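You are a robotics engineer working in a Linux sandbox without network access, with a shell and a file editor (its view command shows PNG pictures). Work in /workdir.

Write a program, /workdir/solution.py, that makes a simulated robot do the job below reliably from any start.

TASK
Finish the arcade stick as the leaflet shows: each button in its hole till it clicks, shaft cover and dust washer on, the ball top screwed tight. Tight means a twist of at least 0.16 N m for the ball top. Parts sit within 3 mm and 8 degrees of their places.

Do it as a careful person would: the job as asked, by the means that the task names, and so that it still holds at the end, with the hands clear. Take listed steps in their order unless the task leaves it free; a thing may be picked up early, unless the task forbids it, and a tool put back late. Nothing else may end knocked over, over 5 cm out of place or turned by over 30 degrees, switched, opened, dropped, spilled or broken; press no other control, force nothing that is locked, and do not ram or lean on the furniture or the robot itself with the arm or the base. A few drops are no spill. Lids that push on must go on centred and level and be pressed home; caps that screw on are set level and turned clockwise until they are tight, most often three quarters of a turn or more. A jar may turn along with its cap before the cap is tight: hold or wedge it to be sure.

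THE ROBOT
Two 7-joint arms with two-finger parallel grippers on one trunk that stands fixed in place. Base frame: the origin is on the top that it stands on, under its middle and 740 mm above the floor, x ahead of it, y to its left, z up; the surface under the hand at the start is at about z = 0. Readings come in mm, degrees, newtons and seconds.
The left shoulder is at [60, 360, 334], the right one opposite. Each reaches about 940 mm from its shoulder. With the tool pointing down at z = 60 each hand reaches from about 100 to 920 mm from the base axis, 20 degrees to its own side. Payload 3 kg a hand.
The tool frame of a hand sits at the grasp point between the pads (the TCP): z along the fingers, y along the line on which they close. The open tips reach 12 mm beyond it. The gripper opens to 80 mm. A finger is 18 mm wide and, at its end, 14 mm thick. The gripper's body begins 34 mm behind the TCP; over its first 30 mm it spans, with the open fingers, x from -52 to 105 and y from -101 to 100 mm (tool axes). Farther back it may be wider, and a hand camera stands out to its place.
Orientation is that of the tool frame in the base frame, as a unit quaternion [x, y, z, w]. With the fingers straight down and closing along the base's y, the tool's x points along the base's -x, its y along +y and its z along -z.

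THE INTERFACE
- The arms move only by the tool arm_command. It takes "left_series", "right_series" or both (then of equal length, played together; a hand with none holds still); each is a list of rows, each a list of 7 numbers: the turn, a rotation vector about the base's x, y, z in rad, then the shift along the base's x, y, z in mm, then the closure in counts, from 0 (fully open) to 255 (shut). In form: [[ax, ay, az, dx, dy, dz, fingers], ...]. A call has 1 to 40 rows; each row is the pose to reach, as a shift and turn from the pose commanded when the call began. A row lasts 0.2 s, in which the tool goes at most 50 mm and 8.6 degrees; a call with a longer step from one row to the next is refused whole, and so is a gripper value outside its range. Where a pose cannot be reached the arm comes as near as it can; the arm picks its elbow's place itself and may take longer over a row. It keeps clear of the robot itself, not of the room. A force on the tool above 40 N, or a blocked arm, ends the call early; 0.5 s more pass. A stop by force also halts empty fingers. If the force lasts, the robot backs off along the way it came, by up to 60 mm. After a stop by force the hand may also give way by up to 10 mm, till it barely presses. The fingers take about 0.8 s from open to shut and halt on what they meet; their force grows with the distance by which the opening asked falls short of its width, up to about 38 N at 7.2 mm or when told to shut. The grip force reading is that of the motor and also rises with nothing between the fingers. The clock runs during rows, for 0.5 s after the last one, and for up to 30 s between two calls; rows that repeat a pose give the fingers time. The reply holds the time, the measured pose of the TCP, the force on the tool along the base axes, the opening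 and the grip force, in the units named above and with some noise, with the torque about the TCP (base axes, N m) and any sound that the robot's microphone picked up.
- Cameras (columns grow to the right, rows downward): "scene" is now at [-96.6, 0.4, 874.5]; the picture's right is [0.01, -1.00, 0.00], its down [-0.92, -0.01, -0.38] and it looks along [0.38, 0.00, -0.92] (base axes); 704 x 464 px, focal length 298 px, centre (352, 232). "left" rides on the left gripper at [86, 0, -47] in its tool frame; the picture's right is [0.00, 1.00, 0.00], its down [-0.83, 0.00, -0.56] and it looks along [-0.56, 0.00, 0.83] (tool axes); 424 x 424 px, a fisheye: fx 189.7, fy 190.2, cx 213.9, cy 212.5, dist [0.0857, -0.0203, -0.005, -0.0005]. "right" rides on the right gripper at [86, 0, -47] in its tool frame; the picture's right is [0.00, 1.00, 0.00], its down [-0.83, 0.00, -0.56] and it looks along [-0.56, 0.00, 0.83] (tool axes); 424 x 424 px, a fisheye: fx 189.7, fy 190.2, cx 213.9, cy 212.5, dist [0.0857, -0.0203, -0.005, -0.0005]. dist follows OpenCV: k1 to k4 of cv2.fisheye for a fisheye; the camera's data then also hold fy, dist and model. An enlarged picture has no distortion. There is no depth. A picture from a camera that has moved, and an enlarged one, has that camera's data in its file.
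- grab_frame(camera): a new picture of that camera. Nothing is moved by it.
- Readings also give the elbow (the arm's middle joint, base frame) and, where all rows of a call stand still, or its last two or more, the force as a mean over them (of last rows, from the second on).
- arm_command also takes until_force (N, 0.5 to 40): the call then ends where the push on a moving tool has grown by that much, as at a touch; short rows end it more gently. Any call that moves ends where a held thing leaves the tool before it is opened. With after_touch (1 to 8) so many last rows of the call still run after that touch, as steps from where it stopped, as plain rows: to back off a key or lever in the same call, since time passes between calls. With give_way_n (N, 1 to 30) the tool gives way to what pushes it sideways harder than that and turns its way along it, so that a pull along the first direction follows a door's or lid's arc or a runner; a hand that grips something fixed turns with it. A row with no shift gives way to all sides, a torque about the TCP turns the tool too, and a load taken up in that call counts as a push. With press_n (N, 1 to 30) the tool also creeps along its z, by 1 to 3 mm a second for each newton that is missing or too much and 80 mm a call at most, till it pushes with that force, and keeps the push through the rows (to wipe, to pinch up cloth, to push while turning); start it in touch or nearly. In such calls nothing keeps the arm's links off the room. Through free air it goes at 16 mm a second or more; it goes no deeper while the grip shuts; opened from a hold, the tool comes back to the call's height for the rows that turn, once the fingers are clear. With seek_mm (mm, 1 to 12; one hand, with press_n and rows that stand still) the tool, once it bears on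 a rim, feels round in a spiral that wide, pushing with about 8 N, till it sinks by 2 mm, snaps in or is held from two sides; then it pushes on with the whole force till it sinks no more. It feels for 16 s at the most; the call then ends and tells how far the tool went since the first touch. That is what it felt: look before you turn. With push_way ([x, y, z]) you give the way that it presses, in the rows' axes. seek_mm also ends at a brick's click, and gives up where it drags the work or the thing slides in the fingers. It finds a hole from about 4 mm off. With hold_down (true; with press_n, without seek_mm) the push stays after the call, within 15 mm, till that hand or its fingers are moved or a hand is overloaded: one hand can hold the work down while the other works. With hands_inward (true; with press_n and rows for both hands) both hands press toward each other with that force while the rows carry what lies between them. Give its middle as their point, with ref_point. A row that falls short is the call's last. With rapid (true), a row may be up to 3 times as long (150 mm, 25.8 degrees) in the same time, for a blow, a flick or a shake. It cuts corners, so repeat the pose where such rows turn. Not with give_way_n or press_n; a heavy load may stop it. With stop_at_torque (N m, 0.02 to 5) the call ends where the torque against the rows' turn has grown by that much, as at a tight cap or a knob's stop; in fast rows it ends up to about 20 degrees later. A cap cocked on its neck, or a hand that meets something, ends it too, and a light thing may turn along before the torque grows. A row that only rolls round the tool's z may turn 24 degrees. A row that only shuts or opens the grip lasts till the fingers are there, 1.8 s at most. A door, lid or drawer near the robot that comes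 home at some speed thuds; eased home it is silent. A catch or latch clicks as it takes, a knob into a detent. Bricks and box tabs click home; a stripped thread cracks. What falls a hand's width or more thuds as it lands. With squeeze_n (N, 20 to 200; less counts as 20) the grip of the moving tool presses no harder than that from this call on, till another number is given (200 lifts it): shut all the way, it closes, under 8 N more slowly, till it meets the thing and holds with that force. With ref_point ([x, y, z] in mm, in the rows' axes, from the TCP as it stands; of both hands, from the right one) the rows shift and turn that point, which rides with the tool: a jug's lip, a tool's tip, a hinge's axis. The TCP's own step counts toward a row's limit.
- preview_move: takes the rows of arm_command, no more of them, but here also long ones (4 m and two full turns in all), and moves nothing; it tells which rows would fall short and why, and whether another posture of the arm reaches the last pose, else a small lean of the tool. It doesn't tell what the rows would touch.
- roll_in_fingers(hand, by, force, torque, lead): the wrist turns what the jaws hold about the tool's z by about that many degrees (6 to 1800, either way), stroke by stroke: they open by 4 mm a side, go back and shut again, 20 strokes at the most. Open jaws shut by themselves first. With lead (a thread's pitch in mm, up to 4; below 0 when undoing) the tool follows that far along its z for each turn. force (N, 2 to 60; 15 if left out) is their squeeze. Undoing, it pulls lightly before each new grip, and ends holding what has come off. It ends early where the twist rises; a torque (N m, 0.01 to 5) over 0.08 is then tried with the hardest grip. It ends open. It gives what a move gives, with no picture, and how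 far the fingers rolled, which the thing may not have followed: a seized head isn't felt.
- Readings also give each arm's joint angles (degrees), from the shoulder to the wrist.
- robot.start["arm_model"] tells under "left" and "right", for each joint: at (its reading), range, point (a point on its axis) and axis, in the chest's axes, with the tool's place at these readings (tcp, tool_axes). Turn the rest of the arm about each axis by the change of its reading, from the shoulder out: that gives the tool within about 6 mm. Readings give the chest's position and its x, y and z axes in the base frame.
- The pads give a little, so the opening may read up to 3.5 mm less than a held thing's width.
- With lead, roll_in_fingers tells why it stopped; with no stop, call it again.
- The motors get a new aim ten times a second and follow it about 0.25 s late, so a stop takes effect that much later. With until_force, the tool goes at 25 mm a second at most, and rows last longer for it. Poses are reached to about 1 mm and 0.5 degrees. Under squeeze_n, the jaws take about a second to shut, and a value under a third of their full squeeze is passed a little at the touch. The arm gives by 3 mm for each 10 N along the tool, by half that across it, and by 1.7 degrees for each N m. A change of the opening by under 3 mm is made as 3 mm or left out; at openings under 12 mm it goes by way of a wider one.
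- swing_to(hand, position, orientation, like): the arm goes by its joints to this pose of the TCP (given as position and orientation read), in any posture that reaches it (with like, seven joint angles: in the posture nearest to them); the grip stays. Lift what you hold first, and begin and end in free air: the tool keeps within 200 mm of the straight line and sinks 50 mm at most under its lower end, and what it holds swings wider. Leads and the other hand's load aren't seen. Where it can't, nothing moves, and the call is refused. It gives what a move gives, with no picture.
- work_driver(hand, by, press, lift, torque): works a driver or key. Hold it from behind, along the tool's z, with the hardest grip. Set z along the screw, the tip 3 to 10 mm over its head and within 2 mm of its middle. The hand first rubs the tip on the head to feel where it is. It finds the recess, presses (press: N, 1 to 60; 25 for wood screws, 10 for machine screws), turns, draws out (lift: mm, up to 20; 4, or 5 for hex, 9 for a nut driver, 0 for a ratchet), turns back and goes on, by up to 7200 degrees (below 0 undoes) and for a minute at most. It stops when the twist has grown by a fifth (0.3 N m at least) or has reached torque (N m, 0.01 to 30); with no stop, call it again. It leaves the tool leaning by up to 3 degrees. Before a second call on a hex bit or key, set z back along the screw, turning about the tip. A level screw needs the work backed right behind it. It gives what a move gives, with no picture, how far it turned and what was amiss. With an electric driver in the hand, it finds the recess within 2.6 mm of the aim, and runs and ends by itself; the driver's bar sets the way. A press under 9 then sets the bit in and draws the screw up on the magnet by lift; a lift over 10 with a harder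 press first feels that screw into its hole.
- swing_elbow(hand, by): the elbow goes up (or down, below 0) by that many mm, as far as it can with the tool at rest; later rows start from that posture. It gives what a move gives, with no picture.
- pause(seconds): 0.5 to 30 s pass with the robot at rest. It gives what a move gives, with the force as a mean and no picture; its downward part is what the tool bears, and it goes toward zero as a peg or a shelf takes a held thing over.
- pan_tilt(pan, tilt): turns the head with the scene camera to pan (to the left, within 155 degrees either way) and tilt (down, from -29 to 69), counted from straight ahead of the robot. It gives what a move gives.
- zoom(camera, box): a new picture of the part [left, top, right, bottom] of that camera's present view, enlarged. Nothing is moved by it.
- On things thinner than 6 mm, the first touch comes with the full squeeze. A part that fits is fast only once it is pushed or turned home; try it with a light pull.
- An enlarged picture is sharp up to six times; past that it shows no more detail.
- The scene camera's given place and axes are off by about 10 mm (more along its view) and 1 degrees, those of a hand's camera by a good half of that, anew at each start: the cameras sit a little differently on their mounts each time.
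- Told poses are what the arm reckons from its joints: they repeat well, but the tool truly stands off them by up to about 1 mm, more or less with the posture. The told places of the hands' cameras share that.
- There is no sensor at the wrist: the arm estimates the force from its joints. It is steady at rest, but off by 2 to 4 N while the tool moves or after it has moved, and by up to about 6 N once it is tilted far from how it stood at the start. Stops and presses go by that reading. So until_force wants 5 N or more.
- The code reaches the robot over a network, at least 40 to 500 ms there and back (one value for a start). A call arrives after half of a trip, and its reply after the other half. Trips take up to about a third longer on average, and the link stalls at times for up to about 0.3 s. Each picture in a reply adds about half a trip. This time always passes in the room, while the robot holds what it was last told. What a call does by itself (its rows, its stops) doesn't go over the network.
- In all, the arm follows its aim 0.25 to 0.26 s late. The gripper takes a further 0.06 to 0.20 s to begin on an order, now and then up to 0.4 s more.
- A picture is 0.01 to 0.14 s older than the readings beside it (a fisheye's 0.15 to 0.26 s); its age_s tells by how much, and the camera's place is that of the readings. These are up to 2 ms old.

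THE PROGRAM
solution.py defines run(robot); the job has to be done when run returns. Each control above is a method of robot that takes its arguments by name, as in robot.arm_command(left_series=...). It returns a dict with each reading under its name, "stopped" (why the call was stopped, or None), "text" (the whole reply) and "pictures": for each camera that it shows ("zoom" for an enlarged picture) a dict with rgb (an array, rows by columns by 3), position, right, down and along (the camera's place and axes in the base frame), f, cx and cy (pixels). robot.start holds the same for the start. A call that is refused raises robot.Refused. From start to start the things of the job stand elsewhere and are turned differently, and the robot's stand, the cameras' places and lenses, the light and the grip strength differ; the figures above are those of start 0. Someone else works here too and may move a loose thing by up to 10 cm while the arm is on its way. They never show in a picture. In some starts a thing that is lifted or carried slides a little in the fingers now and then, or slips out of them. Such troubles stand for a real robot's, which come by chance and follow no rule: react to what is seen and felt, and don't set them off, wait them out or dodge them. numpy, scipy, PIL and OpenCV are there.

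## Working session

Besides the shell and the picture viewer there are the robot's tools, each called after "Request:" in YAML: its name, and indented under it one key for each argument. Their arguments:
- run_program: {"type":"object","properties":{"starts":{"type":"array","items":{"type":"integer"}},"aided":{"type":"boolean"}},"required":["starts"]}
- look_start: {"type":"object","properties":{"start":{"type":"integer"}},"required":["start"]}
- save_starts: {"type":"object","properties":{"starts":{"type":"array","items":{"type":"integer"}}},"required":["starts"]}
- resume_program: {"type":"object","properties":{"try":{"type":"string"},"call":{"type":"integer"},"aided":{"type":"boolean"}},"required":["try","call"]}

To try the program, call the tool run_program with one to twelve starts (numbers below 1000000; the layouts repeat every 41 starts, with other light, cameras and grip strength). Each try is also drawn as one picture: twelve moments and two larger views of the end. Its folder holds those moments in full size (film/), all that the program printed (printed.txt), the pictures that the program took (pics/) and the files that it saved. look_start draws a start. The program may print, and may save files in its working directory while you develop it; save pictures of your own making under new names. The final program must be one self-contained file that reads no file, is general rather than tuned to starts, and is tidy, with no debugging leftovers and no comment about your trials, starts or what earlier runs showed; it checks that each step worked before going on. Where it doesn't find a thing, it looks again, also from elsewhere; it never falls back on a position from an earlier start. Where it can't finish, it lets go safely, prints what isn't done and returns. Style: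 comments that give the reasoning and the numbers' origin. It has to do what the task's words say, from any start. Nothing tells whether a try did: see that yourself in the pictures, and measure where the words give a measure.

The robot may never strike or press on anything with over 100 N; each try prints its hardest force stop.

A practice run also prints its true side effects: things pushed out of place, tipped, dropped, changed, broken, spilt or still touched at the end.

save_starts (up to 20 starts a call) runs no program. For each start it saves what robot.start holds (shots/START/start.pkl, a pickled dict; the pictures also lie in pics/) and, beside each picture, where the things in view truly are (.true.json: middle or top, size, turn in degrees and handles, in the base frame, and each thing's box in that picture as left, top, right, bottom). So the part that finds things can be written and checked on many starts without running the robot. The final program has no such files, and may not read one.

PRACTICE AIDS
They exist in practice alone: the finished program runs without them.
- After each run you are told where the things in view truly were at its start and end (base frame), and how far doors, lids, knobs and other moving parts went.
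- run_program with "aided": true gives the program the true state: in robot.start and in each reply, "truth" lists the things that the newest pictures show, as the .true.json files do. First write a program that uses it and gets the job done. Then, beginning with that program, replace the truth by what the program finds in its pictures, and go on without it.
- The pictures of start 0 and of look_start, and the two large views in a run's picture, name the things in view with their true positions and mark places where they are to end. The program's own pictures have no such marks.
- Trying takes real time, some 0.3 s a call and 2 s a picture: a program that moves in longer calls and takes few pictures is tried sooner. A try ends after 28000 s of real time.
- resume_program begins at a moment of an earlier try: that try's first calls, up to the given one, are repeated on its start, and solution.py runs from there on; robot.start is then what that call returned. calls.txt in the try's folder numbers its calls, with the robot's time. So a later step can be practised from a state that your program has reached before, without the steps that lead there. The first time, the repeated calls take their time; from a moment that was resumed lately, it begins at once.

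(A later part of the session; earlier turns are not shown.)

```bash
cd /workdir; wc -l src/*.py; cat src/a_geometry.py src/b_things.py
```

```text
  132 src/a_geometry.py
  226 src/b_things.py
  186 src/c_vision.py
  270 src/d_arms.py
  267 src/e_table.py
  284 src/f_planning.py
  447 src/g_job.py
 1812 total
"""Finish the arcade stick: seven buttons, shaft cover, dust washer and ball top.

The scene camera maps the table. The hand cameras, first calibrated on the holes of the case,
measure each part before it is taken, again in the fingers, and again where it was put. A part
that cannot go in as it is held is set down upright on a free spot and taken anew.
Lengths are in mm, angles in degrees, forces in N; places are in the base frame.
"""
import copy
import heapq
from collections import namedtuple
from contextlib import suppress
from functools import cached_property, lru_cache
from itertools import product

import cv2
import numpy as np
from scipy.ndimage import binary_fill_holes
from scipy.spatial.transform import Rotation


class Setback(Exception):
    """A step did not go as planned; the job looks again and starts that step over."""


def expect(condition, trouble):
    if not condition:
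        raise Setback(trouble)


# ------------------------------------------------------------------------------------ geometry

EX, EY, UP = np.eye(3)


def unit(v):
    return v / (np.linalg.norm(v, axis=-1, keepdims=True) + 1e-12)


def distance(a, b):
    return float(np.linalg.norm(np.subtract(a, b)))


def angle(a, b):
    return float(np.degrees(np.arccos(np.clip(unit(a) @ unit(b), -1, 1))))


def wrap(degrees):
    return (degrees + 180) % 360 - 180


def heading(v):
    return float(np.degrees(np.arctan2(v[1], v[0])))


def spin(vector):
    return cv2.Rodrigues(np.array(vector, float))[0]


def turn(axis, degrees):
    return spin(np.radians(degrees) * axis)


def axes_about(z):
    """Right-handed axes (columns) whose third is z."""
    z = unit(z)
    x = unit(np.cross(EY if abs(z[1]) < 0.9 else EX, z))
    return np.column_stack([x, np.cross(z, x), z])


def at_height(point, z):
    return np.array([point[0], point[1], z], float)


def circle(count):
    a = np.linspace(0, 2 * np.pi, count, endpoint=False)
    return np.column_stack([np.cos(a), np.sin(a), np.zeros(count)])


def grid(*ticks):
    return np.stack(np.meshgrid(*ticks, indexing="ij"), -1).reshape(-1, len(ticks))


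def disc(radius):
    """A round kernel; the radius is in pixels."""
    size = 2 * int(round(radius)) + 1
    return cv2.getStructuringElement(cv2.MORPH_ELLIPSE, (size, size))


class Body:
    """Something with a place (at) and axes of its own (the columns of axes)."""

    def __init__(self, at, axes=np.eye(3)):
        self.at, self.axes = np.array(at, float), axes

    def local(self, points):
        return (points - self.at) @ self.axes

    def world(self, points):
        return self.at + np.asarray(points) @ self.axes.T

    def placed(self, at, axes=None):
        other = copy.copy(self)
        other.at, other.axes = np.array(at, float), self.axes if axes is None else axes
        return other

    def moved(self, step):
        """Shifted by step[:3] and turned about its own place by the rotation vector step[3:]."""
        return self.placed(self.at + step[:3], spin(step[3:]) @ self.axes)

    def seen_from(self, frame):
        return self.placed(frame.local(self.at), frame.axes.T @ self.axes)

    def carried_by(self, frame):
        return self.placed(frame.world(self.at), frame.axes @ self.axes)


class Box(Body):
    def __init__(self, x, y, z):
        spans = np.sort(np.array([x, y, z], float))
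        super().__init__(spans.mean(1))
        self.half = (spans[:, 1] - spans[:, 0]) / 2

    def blocks(self, points, eye):
        """Whether it stands between each point and the eye."""
        start = self.local(points)
        way = self.local(eye) - start + 1e-9
        first, last = np.sort([(-self.half - start) / way, (self.half - start) / way], 0)
        return np.maximum(first.max(-1), 0) < np.minimum(last.min(-1), 1)

    def skin(self, spacing):
        points = grid(*[np.linspace(-h, h, int(np.ceil(2 * h / spacing)) + 1) for h in self.half])
        return self.world(points[np.isclose(np.abs(points), self.half).any(1)])


# ---------------------------------------------------------------------------------- the things

class Shape:
    """A turned shape: its outer profile as (radius, height above its middle), from the foot up.

    grip is the height at which the pads take it, topple the tilt from which it still settles
    upright when let go (about half of its tipping angle), bore the radius of a through hole.
    """

    def __init__(self, profile, grip, topple, bore=0.):
        self.r, self.h = np.array(profile, float).T
        self.grip, self.topple, self.bore = grip, topple, bore
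        self.radius, self.foot, self.top = self.r.max(), self.h[0], self.h[-1]


def button_shape(less):
    """Body, flange and domed cap; the small button is the large one with 3 mm less radius."""
    profile = [(13.3, 0), (14.75, 1.5), (14.75, 20.4), (16.5, 20.4), (16.5, 24), (15.5, 24.8),
               (12.4, 24.8), (12.4, 27.2), (11.3, 28.1), (5, 29.1)]
    return Shape([(r - less, h - 14.5) for r, h in profile], grip=7.7, topple=15)


# All sizes were measured in calibrated pictures of the parts.
LARGE, SMALL = button_shape(0), button_shape(3)
TUBE = Shape([(6.5, -13.5), (6.5, 13.5)], grip=6, topple=7, bore=4.8)
RING = Shape([(19, -1), (19, 1)], grip=0, topple=40, bore=7.2)
# The ball is a sphere of 35 mm, cut flat 15.5 mm under its middle, where its hole is.
SPHERE = Shape([(17.5 * np.cos(a), 17.5 * np.sin(a)) for a in np.linspace(-1.088, 1.56, 22)],
               grip=0, topple=20)
SOCKET = 3.2  # the radius of that hole
SHAFT = Shape([(4.5, 0), (4.5, 28), (3, 28), (3, 37)], grip=0, topple=0)

Kind = namedtuple("Kind", "name colour shape")
RED, YELLOW, BLUE, GREEN = (Kind(f"{colour} button", colour, LARGE)
                            for colour in ("red", "yellow", "blue", "green"))
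ORANGE = Kind("orange button", "orange", SMALL)
COVER = Kind("shaft cover", "white", TUBE)
WASHER = Kind("dust washer", "white", RING)
BALL = Kind("ball top", "red", SPHERE)
STICK = Kind("shaft", "white", SHAFT)

# The leaflet's steps in its order. A seat is where the part's middle ends, from the middle of
# the panel: to the right, toward the START hole, and up.
Step = namedtuple("Step", "kind seat")
STEPS = [Step(RED, (86, 22, -5.9)), Step(YELLOW, (49, 24, -5.9)), Step(BLUE, (12, 12, -5.9)),
         Step(BLUE, (86, -17, -5.9)), Step(RED, (47, -15, -5.9)), Step(GREEN, (8, -27, -5.9)),
         Step(ORANGE, (-22, 58, -5.9)),
         Step(COVER, (-78, -8, 13.5)), Step(WASHER, (-78, -8, 1)), Step(BALL, (-78, -8, 44))]
BUTTON_STEPS, COVER_STEP, WASHER_STEP = STEPS[:7], STEPS[7], STEPS[8]
PANEL = 52.5  # height of the panel over the table

# Points on the edges that a camera should see, the directions across them (outward), and the
# colour on their inner side.
Edges = namedtuple("Edges", "points normals colour")


def ring_edges(middle, axes, radius, eye, colour):
    out = circle(40 if radius > 6 else 24) @ axes.T
    points = middle + radius * out
    return Edges(points, unit(np.cross(np.cross(axes[:, 2], out), eye - points))
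                 * np.sign((eye - middle) @ axes[:, 2]), colour)


def line_edges(start, end, normal, eye, colour):
    points = np.linspace(start, end, int(distance(start, end) / 4))
    across = unit(np.cross(end - start, eye - points))
    return Edges(points, across * np.sign(across @ normal)[:, None], colour)


class Part(Body):
    def __init__(self, kind, at, axis=UP):
        super().__init__(at, axes_about(np.asarray(axis, float)))
        self.kind, self.shape, self.colour = kind, kind.shape, kind.colour

    @property
    def axis(self):
        return self.axes[:, 2]

    @property
    def foot(self):
        return self.at + self.shape.foot * self.axis

    @property
    def tilt(self):
        tilt = angle(self.axis, UP)
        return min(tilt, 180 - tilt) if self.shape.bore else tilt

    @property
    def depth(self):
        """How far its lowest point lies under its middle."""
        rise = self.axis[2]
        return float((self.shape.r * np.sqrt(max(0., 1 - rise ** 2)) - self.shape.h * rise).max())

    def ends(self):
        """Cover and washer are alike at both ends, so either may count as the top."""
        return [self, Part(self.kind, self.at, -self.axis)] if self.shape.bore else [self]

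    def resting(self, level):
        return self.placed(at_height(self.at, level + self.depth))

    def skin(self):
        s = self.shape
        rings = zip(np.r_[s.r[0] / 2, s.r, s.r[-1] / 2], np.r_[s.foot, s.h, s.top])
        return self.world(np.vstack([r * circle(16) + h * UP for r, h in rings]))

    def blocks(self, points, eye):
        s, way = self.shape, unit(eye - points)
        nearest = ((self.at - points) * way).sum(1)
        # Starting 1 mm out and allowing 0.2 mm keeps an edge from hiding itself.
        steps = np.maximum(nearest + np.linspace(-1, 1, 25)[:, None] * max(s.radius, s.top), 1)
        p = self.local(points + steps[..., None] * way)
        r = np.hypot(p[..., 0], p[..., 1])
        return ((r < np.interp(p[..., 2], s.h, s.r, left=0, right=0) - 0.2) & (r > s.bore)).any(0)

    def edges(self, eye):
        """Its outline, where the surface turns away from the eye, and the mouth of its bore."""
        s, e = self.shape, self.local(eye)
        if s is SPHERE:
            sight = axes_about(eye - self.at)
            back = s.radius ** 2 / distance(eye, self.at)
            rim = ring_edges(self.at + back * sight[:, 2], sight,
                             np.sqrt(s.radius ** 2 - back ** 2), eye, self.colour)
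            socket = ring_edges(self.foot, self.axes, SOCKET, eye, "dark")
            return [rim, socket] if e[2] < s.foot else [rim]
        r, h = np.r_[0, s.r, 0], np.r_[s.foot, s.h, s.top]
        lengths = np.hypot(np.diff(r), np.diff(h))
        out, up = np.diff(h) / lengths, -np.diff(r) / lengths
        around = circle(56 if s.radius > 10 else 24)  # points about as dense as along its sides
        points, normals = [], []
        facing = out[:, None] * (around @ e - r[:-1, None]) + (up * (e[2] - h[:-1]))[:, None] > 0
        for k in range(1, len(lengths)):
            if up[k] * out[k - 1] - out[k] * up[k - 1] > 0:  # a convex corner
                way = around[facing[k - 1] != facing[k]]
                p = r[k] * way + h[k] * UP
                n = unit(np.cross(np.cross(UP, way), e - p))
                mean = (out[k - 1] + out[k]) * way + (up[k - 1] + up[k]) * UP
                points.append(p)
                normals.append(n * np.sign((n * mean).sum(1))[:, None])
        for k in np.flatnonzero(out > 0.3):
            cosine = (r[k] - up[k] * (e[2] - h[k]) / out[k]) / max(np.hypot(*e[:2]), 1e-6)
            for side in (-1, 1) if abs(cosine) < 1 else ():
                way = turn(UP, heading(e) + side * np.degrees(np.arccos(cosine)))[:, 0]
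                t = (np.arange(0.75, lengths[k], 1.5) / lengths[k])[:, None]
                points.append((r[k] + t * (r[k + 1] - r[k])) * way
                              + (h[k] + t * (h[k + 1] - h[k])) * UP)
                normals.append(np.tile(out[k] * way + up[k] * UP, (len(t), 1)))
        points, normals = self.world(np.vstack(points)), np.vstack(normals) @ self.axes.T
        # An edge with the part itself behind it hardly shows.
        shows = ~self.blocks(points + 0.8 * normals, 2 * points - eye)
        found = [Edges(points[shows], normals[shows], self.colour)]
        if s.bore and abs(e[2]) > s.top:
            mouth = self.world(np.sign(e[2]) * s.top * UP)
            found.append(ring_edges(mouth, self.axes, s.bore, eye,
                                    "dark" if self.colour == "white" else "any"))
        return found


class Case(Body):
    """Its place is the middle of its panel. done lists the steps whose parts are on it."""
    HALF = np.array([132., 87.])
    STRIPE = (112., -73.4, 1.4)  # the orange line: half length, place, half width
    DISC = 12.  # radius of the black disc round the shaft

    def __init__(self, at, yaw, done):
        super().__init__(at_height(at, PANEL), turn(UP, yaw))
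        self.done = done

    def seated(self, step):
        return Part(step.kind, self.world(step.seat))

    def mouth(self, step):
        return self.world(at_height(step.seat, 0))

    def fittings(self):
        return [self.seated(step) for step in self.done] + [Part(STICK, self.mouth(COVER_STEP))]

    def block(self):
        x, y = self.HALF
        return Box((-x, x), (-y, y), (-PANEL, -1.5)).carried_by(self)

    def covers(self, point, margin=0.):
        return bool((np.abs(self.local(point)[:2]) < self.HALF + margin).all())

    def blocks(self, points, eye):
        return np.any([thing.blocks(points, eye) for thing in [self.block(), *self.fittings()]], 0)

    def edges(self, eye):
        half, v, width = self.STRIPE
        found = [line_edges(self.world([-half, v + side * width, 0]),
                            self.world([half, v + side * width, 0]),
                            side * self.axes[:, 1], eye, "bright") for side in (-1, 1)]
        for step in BUTTON_STEPS:
            if step in self.done:
                for points, normals, colour in self.seated(step).edges(eye):
                    shows = points[:, 2] > self.at[2]
                    found.append(Edges(points[shows], normals[shows], colour))
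            else:
                found.append(ring_edges(self.mouth(step) - 0.7 * UP, self.axes,
                                        step.kind.shape.r[1] + 0.3, eye, "dark"))
        if WASHER_STEP in self.done:
            return found + self.seated(WASHER_STEP).edges(eye)[:1]
        return found + [ring_edges(self.mouth(COVER_STEP), self.axes, self.DISC, eye, "dark")]


class Board(Body):
    """The wooden board with three pegs on which the washer lies; its place is the washer's peg."""
    X, Y, HEIGHT = (-26., 70.), (-28., 72.), 10.
    SEAT = 22.  # how high the washer lies
    PEGS, PEG_HEIGHT = np.array([(0., 0., 0.), (24., 47., 0.), (47., 1., 0.)]), 26.

    def corners(self):
        return self.world([(self.X[i], self.Y[j], 0) for i, j in ((0, 0), (1, 0), (1, 1), (0, 1))])

    def covers(self, point):
        x, y, _ = self.local(point)
        return self.X[0] < x < self.X[1] and self.Y[0] < y < self.Y[1]

    def edges(self, eye):
        corners = self.corners() + self.HEIGHT * UP
        return [line_edges(a, b, np.cross(b - a, UP), eye, "any")
                for a, b in zip(corners, np.roll(corners, -1, 0))]

    def blocks(self, points, eye):
        return Box(self.X, self.Y, (0, self.HEIGHT - 1)).carried_by(self).blocks(points, eye)
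```

```bash
cd /workdir; cat src/c_vision.py
```

```text
# ------------------------------------------------------------------------- measuring by camera

# Colours as (log red/green, log green/blue), which shading hardly changes; read off pictures.
COLOURS = [("table", 0.25, 0.42), ("table", 0.30, 0.58), ("white", 0.02, 0.02),
           ("white", 0.10, 0.12), ("teal", -0.7, 0.0), ("red", 1.0, 0.2), ("red", 1.0, 0.48),
           ("red", 0.7, 0.1), ("orange", 0.72, 0.78), ("orange", 0.63, 0.47),
           ("yellow", 0.27, 1.1), ("green", -0.45, 0.6), ("blue", -0.3, -0.42)]
COLOUR_NAMES = np.array([c[0] for c in COLOURS])
COLOUR_VALUES = np.array([c[1:] for c in COLOURS], np.float32)


def chroma(rgb):
    logs = np.log(np.maximum(rgb, 0) + 6)  # the 6 tames the grain in dark pixels
    return logs[..., :2] - logs[..., 1:]


def colour_gap(rgb, colour):
    values = COLOUR_VALUES[COLOUR_NAMES == colour]
    return np.linalg.norm(chroma(rgb)[..., None, :] - values, axis=-1).min(-1)


def name_colours(rgb, cast=0.):
    """The name of each pixel's nearest colour."""
    gaps = ((chroma(rgb)[..., None, :] - cast - COLOUR_VALUES) ** 2).sum(-1)
    return COLOUR_NAMES[gaps.argmin(-1)]


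class View(Body):
    """A picture without distortion. Its axes are right, down and along; screens are the things
    that may stand in the way of what is looked at."""

    def __init__(self, rgb, at, axes, f, centre, screens=()):
        super().__init__(at, axes)
        self.rgb, self.f, self.centre, self.screens = rgb, f, np.array(centre), list(screens)

    def pixels(self, points):
        p = self.local(points)
        return self.centre + self.f * p[..., :2] / np.maximum(p[..., 2:], 1)

    def shows(self, points, margin=3):
        pixels = self.pixels(points)
        return ((pixels > margin) & (pixels < np.array(self.rgb.shape[1::-1]) - margin)).all(-1)

    def sample(self, points):
        pixels = (self.pixels(points) - 0.5).astype(np.float32)
        return cv2.remap(self.rgb, pixels, None, cv2.INTER_CUBIC, borderMode=cv2.BORDER_REPLICATE)

    def hidden(self, points, screens):
        blocked = np.zeros(len(points), bool)
        for screen in screens:
            blocked |= screen.blocks(points, self.at)
        return blocked


def trace(view, body, reach, screens=()):
    """Looks across each visible edge of the body, up to reach either way, for the real edge.

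    Gives the points, their normals, how far out the real edges lie, and how sure each is (0..1).
    """
    found = [(np.zeros((0, 3)), np.zeros((0, 3)), np.zeros(0), np.zeros(0))]
    groups = body.edges(view.at)
    every = np.vstack([group.points for group in groups])
    seen = view.shows(every)
    seen[seen] = ~view.hidden(every[seen], [body, *view.screens, *screens])
    ends = np.cumsum([len(group.points) for group in groups])
    for (points, normals, colour), keep in zip(groups, np.split(seen, ends[:-1])):
        if not keep.any():
            continue
        points, normals = points[keep], normals[keep]
        pixel = view.local(points)[:, 2].mean() / view.f
        pace = max(pixel / 2, reach / 16, 0.12)
        count = int(np.ceil(reach / pace)) + 1
        offsets = pace * np.arange(-count, count + 1)

        def across(by):
            rgb = view.sample(points[:, None] + (offsets + by)[:, None] * normals[:, None])
            return np.maximum(cv2.GaussianBlur(rgb, (7, 1), 1.2), 0)

        change = (across(pace) - across(-pace)) / (across(0).mean(1, keepdims=True) + 30)
        strength = np.abs(change).sum(-1)
        if colour in ("dark", "bright"):
            strength = np.maximum(change.sum(-1) * (1 if colour == "dark" else -1), 0)
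        elif colour == "white":  # even in its shade it has more blue than the wood or the panel
            strength = np.maximum(-3 * change[..., 2], 0)
        elif colour != "any":
            # Glare bleaches the outer millimetre of a glossy part, so its colour counts deeper in.
            inside = np.minimum(*[colour_gap(across(-4 * pace - d), colour) for d in (0, 1.5)])
            strength *= np.clip((colour_gap(across(4 * pace), colour) - inside) / 0.3, 0, 1)
        # Of two like edges the nearer one wins.
        best = np.argmax(strength * np.exp(-0.7 * (offsets / reach) ** 2), 1)
        inner = np.clip(best, 1, len(offsets) - 2)
        before, peak, after = (strength[np.arange(len(best)), inner + k] for k in (-1, 0, 1))
        between = np.clip((after - before) / (4 * peak - 2 * before - 2 * after + 1e-6), -1, 1)
        sure = peak ** 2 / (peak ** 2 + 0.08 ** 2) * (best == inner)  # 0.08 is twice the grain
        found.append((points, normals, offsets[inner] + pace * between, sure))
    return [np.concatenate(column) for column in zip(*found)]


def levers(points, normals, pivot):
    """How far each edge goes outward for a shift of its body, and for a turn about the pivot."""
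    return np.hstack([normals, np.cross(points - pivot, normals)])


def robust_step(rows, offsets, sure, reach, spread, strayed):
    """The step that best explains the offsets, with stray edges weighed down. The unknowns have
    already strayed so far from their first guess, which is good to within spread."""
    scale = max(reach / 4, 0.2)
    step, weights = np.zeros(len(spread)), sure
    for _ in range(6):
        # Neighbouring edge points share their errors, so each counts as good to 1 mm only.
        normal = rows.T @ (weights[:, None] * rows) + np.diag(spread ** -2.)
        step = np.linalg.solve(normal, rows.T @ (weights * offsets) - strayed / spread ** 2)
        weights = sure / (1 + ((offsets - rows @ step) / scale) ** 2) ** 2
    return step


def support(views, body, screens=()):
    """The share of the body's visible edges that the pictures confirm."""
    total = count = 0
    for view in views:
        near = max(0.5, distance(view.at, body.at) / view.f)
        _, _, offsets, sure = trace(view, body, 2.5 * near, screens)
        total += (sure * np.exp(-0.5 * (offsets / near) ** 2)).sum()
        count += len(sure)
    return total / max(count, 30)


def fit(views, body, shift, tilt, reaches=(4, 2.5, 1.5, 1), screens=(), frame=np.eye(3)):
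    """Moves the body till its edges lie on those in the pictures. shift and tilt tell how far
    it may be from the guess, along and about the axes of frame."""
    spread = np.r_[np.broadcast_to(shift, 3), np.radians(np.broadcast_to(tilt, 3))]
    basis, strayed = np.kron(np.eye(2), frame), np.zeros(6)
    for reach in reaches:
        traces = [trace(view, body, reach, screens) for view in views]
        points, normals, offsets, sure = map(np.concatenate, zip(*traces))
        step = robust_step(levers(points, normals, body.at) @ basis, offsets, sure, reach,
                           spread, strayed)
        strayed += step
        body = body.moved(basis @ step)
    return body


def find_socket(view, ball):
    """The ball, turned so that its hole is where the picture shows it; None if it shows none."""
    # Seen more than 65 degrees off its axis, the hole is too thin a slit.
    sight = axes_about(view.at - ball.at)
    turns = [v for v in grid(*[np.radians(np.arange(-66, 67, 2.5))] * 2, [0.]) if v @ v < 1.3]
    frames = np.array([sight @ spin(v) for v in turns])
    flat = np.vstack([0.5 * SOCKET * circle(6), 1.7 * SOCKET * circle(12)]) - SPHERE.foot * UP
    points = ball.at + np.einsum("nij,kj->nki", frames, flat)
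    rgb = view.sample(points)
    dark = (rgb[:, :6, 0].mean(1) + 3) / (np.sort(rgb[:, 6:, 0])[:, 2] + 3)
    hidden = view.hidden(points[:, :6].reshape(-1, 3), view.screens).reshape(-1, 6).any(1)
    dark[hidden | ((name_colours(rgb[:, 6:]) == "red").mean(1) < 0.6)] = 1
    if dark.min() > 0.75:  # shading alone gives 0.9 and more, the hole about 0.5
        return None
    ball = Part(BALL, ball.at, -frames[dark.argmin()][:, 2])
    return fit([view], ball, 1, 10, (2, 1.5, 1, 1))


def calibrate(views, case, error, spread, case_spread):
    """Finds the camera's error and the case's place with which all views agree on its edges.
    The views stand where the camera was told to be; the spreads tell what to trust how far."""
    spread = np.r_[np.repeat(spread, 3), [case_spread] * 2, [0.01] * 3, case_spread / 3]
    spread[[3, 4, 5, 9, 10, 11]] *= np.pi / 180
    strayed = np.r_[error, np.zeros(6)]
    for reach in (10, 8, 5, 3, 2, 1.5, 1, 1):
        rows, traces = [], []
        for view in views:
            view = corrected(view, strayed[:6])
            points, normals, *found = trace(view, case, max(reach, 1.5 * view.at[2] / view.f))
            own = levers(points, normals, view.at) @ np.kron(np.eye(2), view.axes)
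            rows.append(np.hstack([-own, levers(points, normals, case.at)]))
            traces.append(found)
        step = robust_step(np.vstack(rows), *map(np.concatenate, zip(*traces)), reach, spread,
                           strayed)
        strayed += step
        case = case.moved(step[6:])
    return strayed[:6], case


def corrected(camera, error):
    """The camera where it truly is; the error is a shift and a turn in its own axes."""
    return camera.placed(camera.world(error[:3]), camera.axes @ spin(error[3:]))
```

```bash
cd /workdir; cat src/d_arms.py src/e_table.py
```

```text
# ---------------------------------------------------------------------------- cameras and arms

def told_place(picture):
    axes = np.column_stack([picture["right"], picture["down"], picture["along"]])
    return Body(picture["position"], Rotation.from_matrix(axes).as_matrix())


class Camera:
    """error is how the camera truly stands from its told place: a shift and a turn, own axes."""

    def __init__(self, robot, name):
        self.robot, self.name, self.error = robot, name, np.zeros(6)
        self.lens = robot.start["pictures"][name]
        self.size = np.array(self.lens["rgb"].shape[1::-1], float)
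        self.told = told_place(self.lens)

    def pixels(self, place, points):
        lens, p = self.lens, place.local(points)
        flat = p[:, :2] / np.maximum(p[:, 2:], 1)
        if lens.get("model") == "fisheye":
            r = np.linalg.norm(flat, axis=1, keepdims=True) + 1e-9
            t = np.arctan(r)
            flat *= t * (1 + sum(k * t ** (2 * n + 2) for n, k in enumerate(lens["dist"]))) / r
        return flat * lens["f"] + [lens["cx"], lens["cy"]]

    def zoom(self, points):
        """An enlarged picture that holds these points."""
        pixels = self.pixels(corrected(self.told, self.error), points)
        low, high = np.clip([pixels.min(0), pixels.max(0)], 0, self.size)
        half = self.size / 2 * np.clip(((high - low) / self.size).max(), 1 / 6, 0.99)
        middle = np.clip((low + high) / 2, half + 1, self.size - half - 1)
        box = np.r_[middle - half, middle + half].tolist()
        picture = self.robot.zoom(camera=self.name, box=box)["pictures"]["zoom"]
        self.told = told_place(picture)
        place = corrected(self.told, self.error)
        rgb = cv2.GaussianBlur(picture["rgb"].astype(np.float32), (0, 0), 0.7)
        return View(rgb, place.at, place.axes, picture["f"], (picture["cx"], picture["cy"]))


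class Pose(Body):
    """A place of the tool. At yaw 0 and pitch 0 it points down with its camera toward the robot;
    a pitch below 0 leans it toward the camera's side. The jaws always close level."""

    def __init__(self, at, yaw, pitch=0.):
        super().__init__(at, turn(UP, yaw) @ np.diag([-1., 1., -1.]) @ turn(EY, pitch))
        self.yaw, self.pitch = float(yaw), float(pitch)

    def raised(self, by, back=0.):
        """So much higher, and so much farther back along the tool."""
        return self.placed(self.at + by * UP - back * self.axes[:, 2])

    def toward(self, other, share):
        return Pose(self.at + share * (other.at - self.at),
                    self.yaw + share * (other.yaw - self.yaw),
                    self.pitch + share * (other.pitch - self.pitch))

    def steps_to(self, other, length, degrees):
        """How many steps of that length or turn it is to the other pose."""
        return max(distance(self.at, other.at) / length,
                   np.hypot(other.yaw - self.yaw, other.pitch - self.pitch) / degrees)

    def way_to(self, other, length, degrees):
        """The poses after each of those steps."""
        count = int(self.steps_to(other, length, degrees)) + 1
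        return [self.toward(other, (k + 1) / count) for k in range(count)]


TIPS = 12.  # how far the fingers reach beyond the tool's point


def finger_boxes(opening):
    """Pads and shanks in the tool's frame, as measured in pictures."""
    y = opening / 2
    return [box for s in (-1, 1) for box in (Box((-9, 9), (s * y, s * (y + 15)), (-6, TIPS)),
                                             Box((-10.5, 10.5), (s * y, s * (y + 26)), (-34, -6)))]


# The rest of the hand, likewise: its bar, the lug on its back, the camera and its stalk.
HAND_BOXES = [Box((-21, 21), (-104, 101), (-70, -34)), Box((-33, 33), (-104, 101), (-155, -70)),
              Box((-52, -31), (-17, 17), (-87, -47)), Box((72, 110), (-15, 15), (-88, -47)),
              Box((30, 72), (-15, 15), (-110, -80))]


def closure_for(opening):
    return int(round(255 * np.clip(1 - opening / 80, 0, 1)))


SHOULDER = np.array([60., 360., 334.])  # the left one
ALOFT = np.array([403., 0., 66.])  # from the shoulder to a hand that is high over everything

# The robot keeps its hands well clear of its own two columns and of its mast. Each row is a point
# of the tool and its least distance from a column and from the mast; fitted to what preview_move
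# allows, they are good to 7 mm.
KEEP_CLEAR = np.array([(0, 0, 0, 92, 94), (0, -50, -30, 140, 68), (0, 0, -30, 140, 60),
                       (0, 50, -30, 140, 68), (0, -110, -36, 0, 68), (0, 110, -36, 0, 68),
                       (0, 0, -90, 171, 60), (0, 0, -207, 195, 60), (62, 0, -65, 144, 46)])


def crowding(pose):
    """By how much the hand may be too near the robot itself."""
    x, y, _ = pose.world(KEEP_CLEAR[:, :3]).T
    gaps = np.column_stack([np.hypot(x - 52, np.abs(y) - SHOULDER[1]), np.hypot(x + 3, y)])
    return max(0., (KEEP_CLEAR[:, 3:] + 7 - gaps).max())


class Arm:
    def __init__(self, robot, side):
        self.robot, self.side, self.sign = robot, side, 1 if side == "left" else -1
        self.shoulder = SHOULDER * [1, self.sign, 1]
        # Parked here it hides nothing from the scene camera and is out of the other's way.
        self.home = self.aloft(48 * self.sign, 20 * self.sign)
        self.camera, self.closure = Camera(robot, side), 0
        self.mount = self.camera.told.seen_from(self.told_tool(robot.start))
        self.held = None  # the part in the fingers, in the tool's frame
        self.read(robot.start)

    def told_tool(self, reply):
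        axes = Rotation.from_quat(reply[f"{self.side}_orientation"]).as_matrix()
        return Body(reply[f"{self.side}_position"], axes)

    def note(self, tool):
        self.tool = tool
        self.camera.told = self.mount.carried_by(tool)
        # The last joint tells which way round the tool is wound.
        rough = heading(tool.at - self.shoulder) + self.sign * self.joints[6]
        yaw = rough + wrap(heading(tool.axes[:, 1]) - 90 - rough)
        along = Pose(tool.at, yaw).axes.T @ tool.axes[:, 2]
        self.pose = Pose(tool.at, yaw, np.degrees(np.arctan2(along[0], along[2])))

    def read(self, reply):
        """Takes in a reply; tells whether the call ran through."""
        self.joints = reply[f"{self.side}_joint angles"]
        self.note(self.told_tool(reply))
        self.text, self.opening = reply["text"], reply[f"{self.side}_gripper_width"]
        self.push, self.cramped = reply[f"{self.side}_force"][2], "out of reach" in self.text
        return not reply["stopped"] and not self.cramped

    def rows(self, poses, start):
        rows, last = [], np.zeros(3)
        for pose in poses:
            vector = Rotation.from_matrix(pose.axes @ start.axes.T).as_rotvec()
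            # Past half a turn the vector goes on growing instead of jumping to the other side.
            last = min(vector, vector - 2 * np.pi * unit(vector), key=lambda v: distance(v, last))
            rows.append([*last.tolist(), *(pose.at - start.at).tolist(), self.closure])
        return rows

    def command(self, rows, **options):
        return self.read(self.robot.arm_command(**{f"{self.side}_series": rows}, **options))

    def stay(self, count=1, **options):
        return self.command([[0., 0., 0., 0., 0., 0., self.closure]] * count, **options)

    def go(self, goal, pace=45., **options):
        """Along a straight line, easing in and out, at pace mm a row; tells whether it got there.
        Rows count from the measured pose, which also takes out any standing error."""
        steps, ramp = self.pose.steps_to(goal, pace, 7.5), 0.35 if pace > 5 else 1.
        speeds = np.array([1.])
        while speeds.sum() < steps or speeds[0] > ramp:
            count = np.arange(1, len(speeds) + 2)
            speeds = np.minimum(1, ramp * np.minimum(count, count[::-1]))
        poses = [self.pose.toward(goal, share) for share in speeds.cumsum() / speeds.sum()]
        poses.append(goal)  # time to settle
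        start = self.tool
        for first in range(0, len(poses), 40):
            if not self.command(self.rows(poses[first:first + 40], start), **options):
                return False
            start = poses[first:first + 40][-1]
        return True

    def travel(self, *path, **options):
        """A move through free air, with whatever is held."""
        for pose in path:
            if self.pose.steps_to(pose, 1.5, 1) < 1 and pose is not path[-1]:
                continue
            clear = self.go(pose, **options)
            if self.cramped:  # on a long way the elbow may sag toward the mast
                self.raise_elbow()
                clear = self.go(pose, **options)
            expect(self.held is None or self.opening > 5, "the part slipped from the fingers")
            expect(clear, "a move was stopped")

    def raise_elbow(self):
        with suppress(self.robot.Refused):
            self.read(self.robot.swing_elbow(hand=self.side, by=300))

    def follow(self, route):
        """The last leg of a route leads down among the things, so it ends at a touch."""
        self.travel(*route[:-1])
        self.travel(route[-1], pace=25, until_force=12)

    def aloft(self, bearing, yaw):
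        return Pose(self.shoulder + turn(UP, bearing) @ ALOFT, yaw)

    def swing(self, pose):
        """By the joints from one pose aloft to another, to end with the elbow straight up. Along
        rows the arm picks its elbow's place itself and drifts into postures that reach less."""
        bearing = heading(pose.at - self.shoulder)
        joints = [-self.sign * bearing, -28, 0, 136, 0, 72, self.sign * (pose.yaw - bearing)]
        if np.abs(np.subtract(self.joints, joints)).max() > 30:
            with suppress(self.robot.Refused):
                self.read(self.robot.swing_to(
                    hand=self.side, position=pose.at.tolist(), like=joints,
                    orientation=Rotation.from_matrix(pose.axes).as_quat().tolist()))

    def face(self, goal):
        """An arm that is aloft turns toward the goal, as far as the mast and its joints let it."""
        if self.pose.at[2] > self.home.at[2] - 10:
            bearing = self.sign * np.clip(self.sign * heading(goal.at - self.shoulder), -58, 48)
            easy = self.easy_yaw(self.aloft(bearing, 0).at)
            self.swing(self.aloft(bearing, np.clip(goal.yaw, easy - 140, easy + 140)))

    def reaches(self, *path):
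        poses = [pose for a, b in zip([self.pose, *path], path) for pose in a.way_to(b, 400, 30)]
        reply = self.robot.preview_move(**{f"{self.side}_series": self.rows(poses, self.tool)})
        self.cramped = "every row is in reach" not in reply["text"]
        return not self.cramped

    def set_jaws(self, opening, **options):
        self.closure = closure_for(opening)
        self.stay(**options)

    def look(self, points):
        """An enlarged picture of these points, with the own hand as what may hide them."""
        view = self.camera.zoom(np.asarray(points))
        # The picture tells the orientation more finely than the reading. Its place is taken from
        # the reading, so that what is seen and what is moved share one frame.
        self.note(Body(self.tool.at, self.camera.told.axes @ self.mount.axes.T))
        view.at, view.screens = self.eye(self.tool).at, self.screens()
        return view

    def screens(self):
        return [box.carried_by(self.tool) for box in finger_boxes(self.opening) + HAND_BOXES[:1]]

    def eye(self, pose):
        """The true place of the camera, were the tool at this pose."""
        return corrected(self.mount.carried_by(pose), self.camera.error)

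    def easy_yaw(self, at):
        """The last joint's range of 328 degrees lies about the arm's heading, 45 degrees inward."""
        return heading(at - self.shoulder) - 45 * self.sign

    def unwound(self, at, yaw):
        """The turn of this yaw that the last joint can take."""
        return self.easy_yaw(at) + wrap(yaw - self.easy_yaw(at))

    def wrist(self, pose):
        """The wrist joint lies 210 mm behind the tool and 88 mm off its axis, toward the arm."""
        back = pose.world([0, 0, -210])
        return back + 88 * unit(np.cross(pose.axes[:, 2],
                                         np.cross(self.shoulder - back, pose.axes[:, 2])))

    def strain(self, pose):
        """A price for poses near the robot, or near the end of a joint's range. The wrist can be
        235 to 725 mm from the shoulder, and on its way up a low one has to pass it."""
        reach = self.wrist(pose) - self.shoulder
        span, passing = np.linalg.norm([reach, at_height(reach, max(reach[2], 0))], axis=1)
        twist = abs(pose.yaw - self.easy_yaw(pose.at))
        return (0.3 * max(0., 300 - passing, span - 620) + 2 * max(0., 255 - passing, span - 700)
                + 0.5 * max(0., twist - 110) + 5 * crowding(pose))

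    def effort(self, pose):
        """A small price for the way there, to settle ties."""
        return 0.008 * distance(self.pose.at, pose.at) + 0.02 * abs(self.pose.yaw - pose.yaw)


def around(point, radius):
    """Points that frame a ball of this radius, for a picture."""
    return point + radius * unit(grid(*[(-1., 0., 1.)] * 3))


# ------------------------------------------------------------------------ the map of the table

CELL = 2.
MAP_X, MAP_Y = np.arange(-100, 760, CELL), np.arange(-800, 800, CELL)
MAP = grid(MAP_X, MAP_Y, [0.]).reshape(len(MAP_X), len(MAP_Y), 3)
# The parts lie between the arms, from the mast to the leaflets; one that fell may roll farther.
FIELD = grid([0., 590.], [-500., 480.], [0.])
OUTFIELDS = [grid([0., 690.], [0., side], [0.]) for side in (-790, 790)]
# The mast with its clamp and foot, and an arm's foot; measured in pictures.
MAST = [Box((-100, 25), (-25, 25), (0, 900)), Box((0, 73), (-27, 27), (0, 106)),
        Box((-100, 50), (-50, 50), (0, 55))]
ARM_FOOT_RADIUS = 80.
WALL_X = 690.


class Spot(namedtuple("Spot", "kinds patch view levels holes alone")):
    """A patch in a view that may be a part of one of these kinds, resting on one of these levels
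    or in one of these holes; alone is how free of furniture it stands (0..1)."""

    def place(self, level):
        """Seen from aside, a part's middle stands nearer the camera than its patch."""
        ground, height = MAP[self.patch].mean(0), level - self.kinds[0].shape.foot
        return ground + (self.view.at - ground) * height / self.view.at[2]

    @cached_property
    def at(self):
        return self.place(self.levels[0])

    def guesses(self, kind):
        return [*(part for level in self.levels
                  for part in ways_to_rest(kind, self.place(level), level)),
                *(part for hole in self.holes for part in ways_to_sink(kind, hole))]

    def leaning(self, view, kind, reach):
        """The part that fits best if it leans on something. With so much freedom anything fits
        better, so 0.1 is taken off its support."""
        part, trust = recognise(view, ways_to_lean(kind, self.at, self.levels[-1]), reach)
        return part, trust - 0.1

    def likeness(self, kind):
        """About 1 for a part of this kind that stands free, and under 0.3 for most else."""
        trust = {k: recognise(self.view, ways_to_rest(k, self.at, self.levels[0]), 4)[1]
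                 for k in self.kinds}
        if kind is WASHER:  # the others look much the same when they lean
            trust[kind] = max(trust[kind], self.leaning(self.view, kind, 6)[1])
        return max(0., 0.3 + 2 * trust[kind] - max(trust.values())) ** 3 * self.alone ** 2


def cells(points):
    """Map coordinates in OpenCV's order: column (y), then row (x)."""
    return ((points[..., :2] - [MAP_X[0], MAP_Y[0]]) / CELL)[..., ::-1]


def footprint(points):
    mask = np.zeros(MAP.shape[:2], np.uint8)
    cv2.fillConvexPoly(mask, cv2.convexHull(np.round(cells(points) * 16).astype(np.int32)), 1,
                       shift=4)
    return mask > 0


def grown(mask, by):
    return cv2.dilate(mask.astype(np.uint8), disc(by / CELL)) > 0


def opened(mask, width):
    """Without what is narrower than width."""
    return cv2.morphologyEx(mask.astype(np.uint8), cv2.MORPH_OPEN, disc(width / CELL / 2)) > 0


def patches(mask, least, most):
    """The connected patches whose area lies between these many square mm."""
    count, labels, stats, _ = cv2.connectedComponentsWithStats(mask.astype(np.uint8))
    return [labels == k for k in range(1, count) if least < stats[k, 4] * CELL ** 2 < most]


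def from_arm_feet():
    return np.hypot(MAP[..., 0] - SHOULDER[0], np.abs(MAP[..., 1]) - SHOULDER[1])


def find_case(view, done, yaws=range(0, 360, 4)):
    """Matches a grey panel with marks at its holes against the picture, then fits its edges."""
    points = MAP[::2, ::2] + PANEL * UP
    rgb = cv2.resize(view.sample(MAP + PANEL * UP), points.shape[1::-1], None, 0, 0, cv2.INTER_AREA)
    seen, grey = view.shows(points), np.clip(rgb.mean(-1), 0, 255)
    usual = cv2.medianBlur(grey.astype(np.uint8), 15) + 10.
    panel = seen & (name_colours(rgb) == "white") & (grey < 1.5 * usual)
    marked = seen * np.clip(4 * np.abs(grey + 10 - usual) / usual + ~panel, 0, 1)
    ticks = 2 * CELL * np.arange(-45, 46)
    near = grid(ticks, ticks, [0.]).reshape(len(ticks), len(ticks), 3)
    seats = np.array([step.seat[:2] for step in STEPS])
    best = (-np.inf,)
    for yaw in yaws:
        flat = (near @ turn(UP, yaw))[..., :2]
        outside = (np.abs(flat) - Case.HALF).max(-1)
        from_seat = np.linalg.norm(flat[..., None, :] - seats, axis=-1).min(-1)
        plain, rim, holes = (outside < -4) & (from_seat > 18), abs(outside - 12) < 8, from_seat < 13
        score = sum(cv2.filter2D(layer.astype(np.float32), -1, yes / yes.sum() - no / no.sum())
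                    for layer, yes, no in ((panel, plain, rim), (marked, holes, plain)))
        top = np.unravel_index(score.argmax(), score.shape)
        if score[top] > best[0]:
            best = (score[top], Case(points[top], yaw, done))
    case = fit([view], best[1], (10, 10, 5), (0.01, 0.01, 5), (8, 6, 4, 3, 2, 2))
    return Case(case.at, heading(case.axes[:, 0]), done) if support([view], case) > 0.4 else None


def rough_calibration(views, case):
    """A hand camera's shift misplaces the case by a step that turns with the hand. So views from
    several sides give a first guess of both: the case, and the camera's error."""
    yaws = heading(case.axes[:, 0]) + np.arange(-8, 9, 4)
    found = [(view, seen) for view in views for seen in [find_case(view, case.done, yaws)] if seen]
    expect(len(found) > 2, "the hand camera sees the case from too few sides")
    rows = np.vstack([np.hstack([np.eye(2), -view.axes[:2]]) for view, _ in found])
    answer = np.linalg.lstsq(rows, np.ravel([seen.at[:2] for _, seen in found]), rcond=0.01)[0]
    return found[0][1].placed(at_height(answer, PANEL)), np.r_[answer[2:], 0, 0, 0]


def find_board(view, peg):
    boards = [Board(at_height(peg, 0), turn(UP, yaw)) for yaw in range(0, 360, 6)]
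    board = max(boards, key=lambda b: support([view], b))
    board = fit([view], board, (2, 2, 0.01), (0.01, 0.01, 5), (3, 2))
    return board if support([view], board) > 0.42 else None


def ways_to_rest(kind, at, level):
    """Upright, on its head, and on its side in every direction; on the case also leaning."""
    shape, axes = kind.shape, [UP]
    if shape is TUBE:
        axes += list(circle(12)[:6])
    elif shape in (LARGE, SMALL):  # lying, a button rests on its flange and its foot: 5 degrees up
        axes += [-UP, *(circle(12) + 0.09 * UP)]
    if level > Board.SEAT and shape is not SPHERE:
        axes += list(0.4 * circle(8) + UP)
    return [Part(kind, at, axis).resting(level) for axis in axes]


def ways_to_lean(kind, at, level):
    """At every slant; what props it up may also lift it a little."""
    tilts = (25, 45, 65) if kind.shape.bore else (30, 60, 120, 150)
    return [Part(kind, at, turn(UP, yaw) @ turn(EY, tilt) @ UP).resting(level + 5)
            for yaw, tilt in product(range(0, 360, 30), tilts)]


def ways_to_sink(kind, hole):
    """Over an open hole a button is down on its tabs, or lies across it, or is cocked by some
    30 degrees between its rims; the heights follow from the sizes of both."""
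    if kind.shape not in (LARGE, SMALL):
        return []
    return [Part(kind, hole - 5 * UP),
            *(Part(kind, hole + 10 * UP, way + 0.2 * UP) for way in circle(12)),
            *(Part(kind, hole + 3 * way + 8 * UP, 0.58 * way + UP) for way in circle(12))]


def recognise(view, guesses, reach):
    """The part that best explains the picture within reach of one of these, and its support."""
    def slid(part):
        swivel = 15 if 10 < part.tilt < 170 else 0.01
        return fit([view], part, (reach, reach, 0.3), (0.01, 0.01, swivel), (reach, reach / 2, 2))

    def settled(part):
        """One that leans, or is among the things on the case, has more play."""
        leeway = 3 if part.at[2] > Board.SEAT + 10 or 10 < part.tilt % 90 < 80 else 1
        return fit([view], part, (2, 2, leeway), 0.01 if part.kind is BALL else 4 * leeway,
                   (1 + leeway, 2, 1.5, 1, 1))

    best = sorted(map(slid, guesses), key=lambda part: -support([view], part))[:3]
    return max(((part, support([view], part)) for part in map(settled, best)), key=lambda t: t[1])


class Survey:
    """What one picture from above tells: spots that may be parts, and how high all else may be."""

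    def __init__(self, view, case, board):
        self.view, self.board, self.spots = view, board, []
        self.holes = [case.mouth(step) for step in BUTTON_STEPS if step not in case.done]
        self.loose = {step.kind for step in STEPS if step not in case.done}
        rgb, seen = view.sample(MAP), view.shows(MAP)
        seen[seen] = ~view.hidden(MAP[seen], view.screens)
        # The table's wood tells the light's colour cast.
        wood = seen & (name_colours(rgb) == "table")
        names = name_colours(rgb, np.median(chroma(rgb[wood]), 0) - COLOUR_VALUES[0]
                             if wood.any() else 0.)
        wood, grey = seen & (names == "table"), rgb.mean(-1)
        self.panel = seen & self.shadow(case.world(grid(*np.outer(Case.HALF - 4, [-1, 1]), [0.])))
        fitted = np.any([self.shadow(part.skin()) for part in case.fittings()], 0)
        mast = np.vstack([MAST[1].skin(300), grid([-100., 55.], [-55., 55.], [0., 120.])])
        explained = grown(self.shadow(case.block().skin(300)) | self.shadow(mast), 5)
        free, light = seen & ~grown(fitted, 4), np.median(grey[seen & (wood | explained)])
        ground = wood | explained | grown(opened(seen & (grey < 0.5 * light), 100), 6)  # or a mat

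        # Glare bleaches much of a glossy cap, so the colours vote over a few mm round each cell.
        # It also blurs the line between red and orange; the shapes tell those apart later.
        families = ((RED, BALL, ORANGE), (YELLOW,), (GREEN,), (BLUE,))
        masks = [free & np.isin(names, [kind.colour for kind in kinds]) for kinds in families]
        votes = np.array([cv2.GaussianBlur(mask.astype(np.float32), (0, 0), 5 / CELL)
                          for mask in masks])
        vivid, winner = votes.sum(0) > 0.3, votes.argmax(0)
        for k, kinds in enumerate(families):
            for patch in patches(opened(vivid & (winner == k), 14), 250, 6000):
                # Buttons printed on the leaflet have no ground round them.
                if ground[grown(patch, 12) & ~grown(patch, 4)].mean() > 0.3:
                    explained |= grown(patch, 6)
                    for piece in self.split(patch):  # one at the picture's edge may be longer
                        self.add(kinds, piece, seen[grown(piece, 12)].mean())

        # White parts are grey patches too small to be furniture, or bright ones on the panel.
        other = seen & ~wood & ~explained
        pale = (other & ~grown(opened(other, 50), 2) & (from_arm_feet() > ARM_FOOT_RADIUS + 25)
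                & (grey > 0.4 * light))
        if self.panel.any():
            bright = self.panel & (names == "white") & (grey > 1.35 * np.median(grey[self.panel]))
            pale |= opened(binary_fill_holes(bright), 10)  # the lettering is narrower
        for patch in patches(opened(grown(pale, 2), 10), 150, 2200):
            alone = (wood | explained)[grown(patch, 12) & ~grown(patch, 3)].mean()
            if alone > 0.5:  # a washer that leans looks as small as the cover
                small = patch.sum() * CELL ** 2 < 950 and COVER in self.loose
                self.add((COVER if small else WASHER,), patch, alone)
            if alone > 0.9:
                other &= ~grown(patch, 4)
        # Small wood-coloured patches are mostly print, or the table's light on something white.
        bare = np.any([np.zeros_like(wood), *patches(opened(wood, 16), 8000, np.inf)], 0)
        self.other, self.bare = opened(other, 8) | ~seen, ~grown(~bare, 4)

    def shadow(self, points):
        """The cells of the map that these points hide from the camera."""
        eye = self.view.at
        return footprint(eye + (points - eye) * eye[2] / np.maximum(eye[2] - points[:, 2:], 1))

    def add(self, kinds, patch, alone):
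        kinds = [kind for kind in kinds if kind in self.loose]
        if kinds:
            spot = Spot(kinds, patch, self.view, [0], [], alone)
            if self.panel[patch].mean() > 0.6:
                holes = [hole for hole in self.holes if distance(hole, spot.place(PANEL)) < 32]
                spot = spot._replace(levels=[PANEL], holes=holes)
            elif WASHER in kinds:
                spot = spot._replace(levels=[Board.SEAT, Board.HEIGHT, 0])
            elif self.board and self.board.covers(spot.place(Board.HEIGHT)):
                spot = spot._replace(levels=[0, Board.HEIGHT])
            self.spots.append(spot)

    def split(self, patch):
        """Parts of one colour may touch: a patch much larger than one button is cut across."""
        middle = MAP[patch].mean(0)
        count = int(patch.sum() / self.shadow(Part(RED, middle).resting(0).skin()).sum() + 0.62)
        along = (MAP - middle) @ np.linalg.svd(MAP[patch] - middle, full_matrices=False)[2][0]
        cuts = np.quantile(along[patch], np.linspace(0, 1, max(count, 1) + 1))
        return [patch & (along >= low) & (along <= high) for low, high in zip(cuts, cuts[1:])]

    def guess_heights(self):
        """One picture gives no heights, so these err on the high side: the things on the rack
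        stand a little in from its edge and are 105 mm high at most, and the leaflets at the back
        rise by 1.65 mm for each mm from their feet, to 265 mm."""
        other = ~opened(~self.other, 24)
        inward = cv2.distanceTransform(other.astype(np.uint8), cv2.DIST_L2, 5) * CELL
        behind = np.zeros(other.shape, np.float32)
        for row in np.flatnonzero(MAP_X > 420):
            behind[row] = (behind[row - 1] + CELL) * other[row]
        heights = np.maximum(np.minimum(5 * inward, 108), np.minimum(2 * behind, 270))
        # Nothing can reach up into a line of sight that ends on the bare table.
        eye = self.view.at
        for z in range(10, 270, 10):
            beyond = cells(eye + (MAP + z * UP - eye) * eye[2] / (eye[2] - z)).astype(np.float32)
            clear = cv2.remap(self.bare.astype(np.uint8), beyond, None, cv2.INTER_NEAREST) > 0
            heights[clear] = np.minimum(heights[clear], z)
        return heights
```

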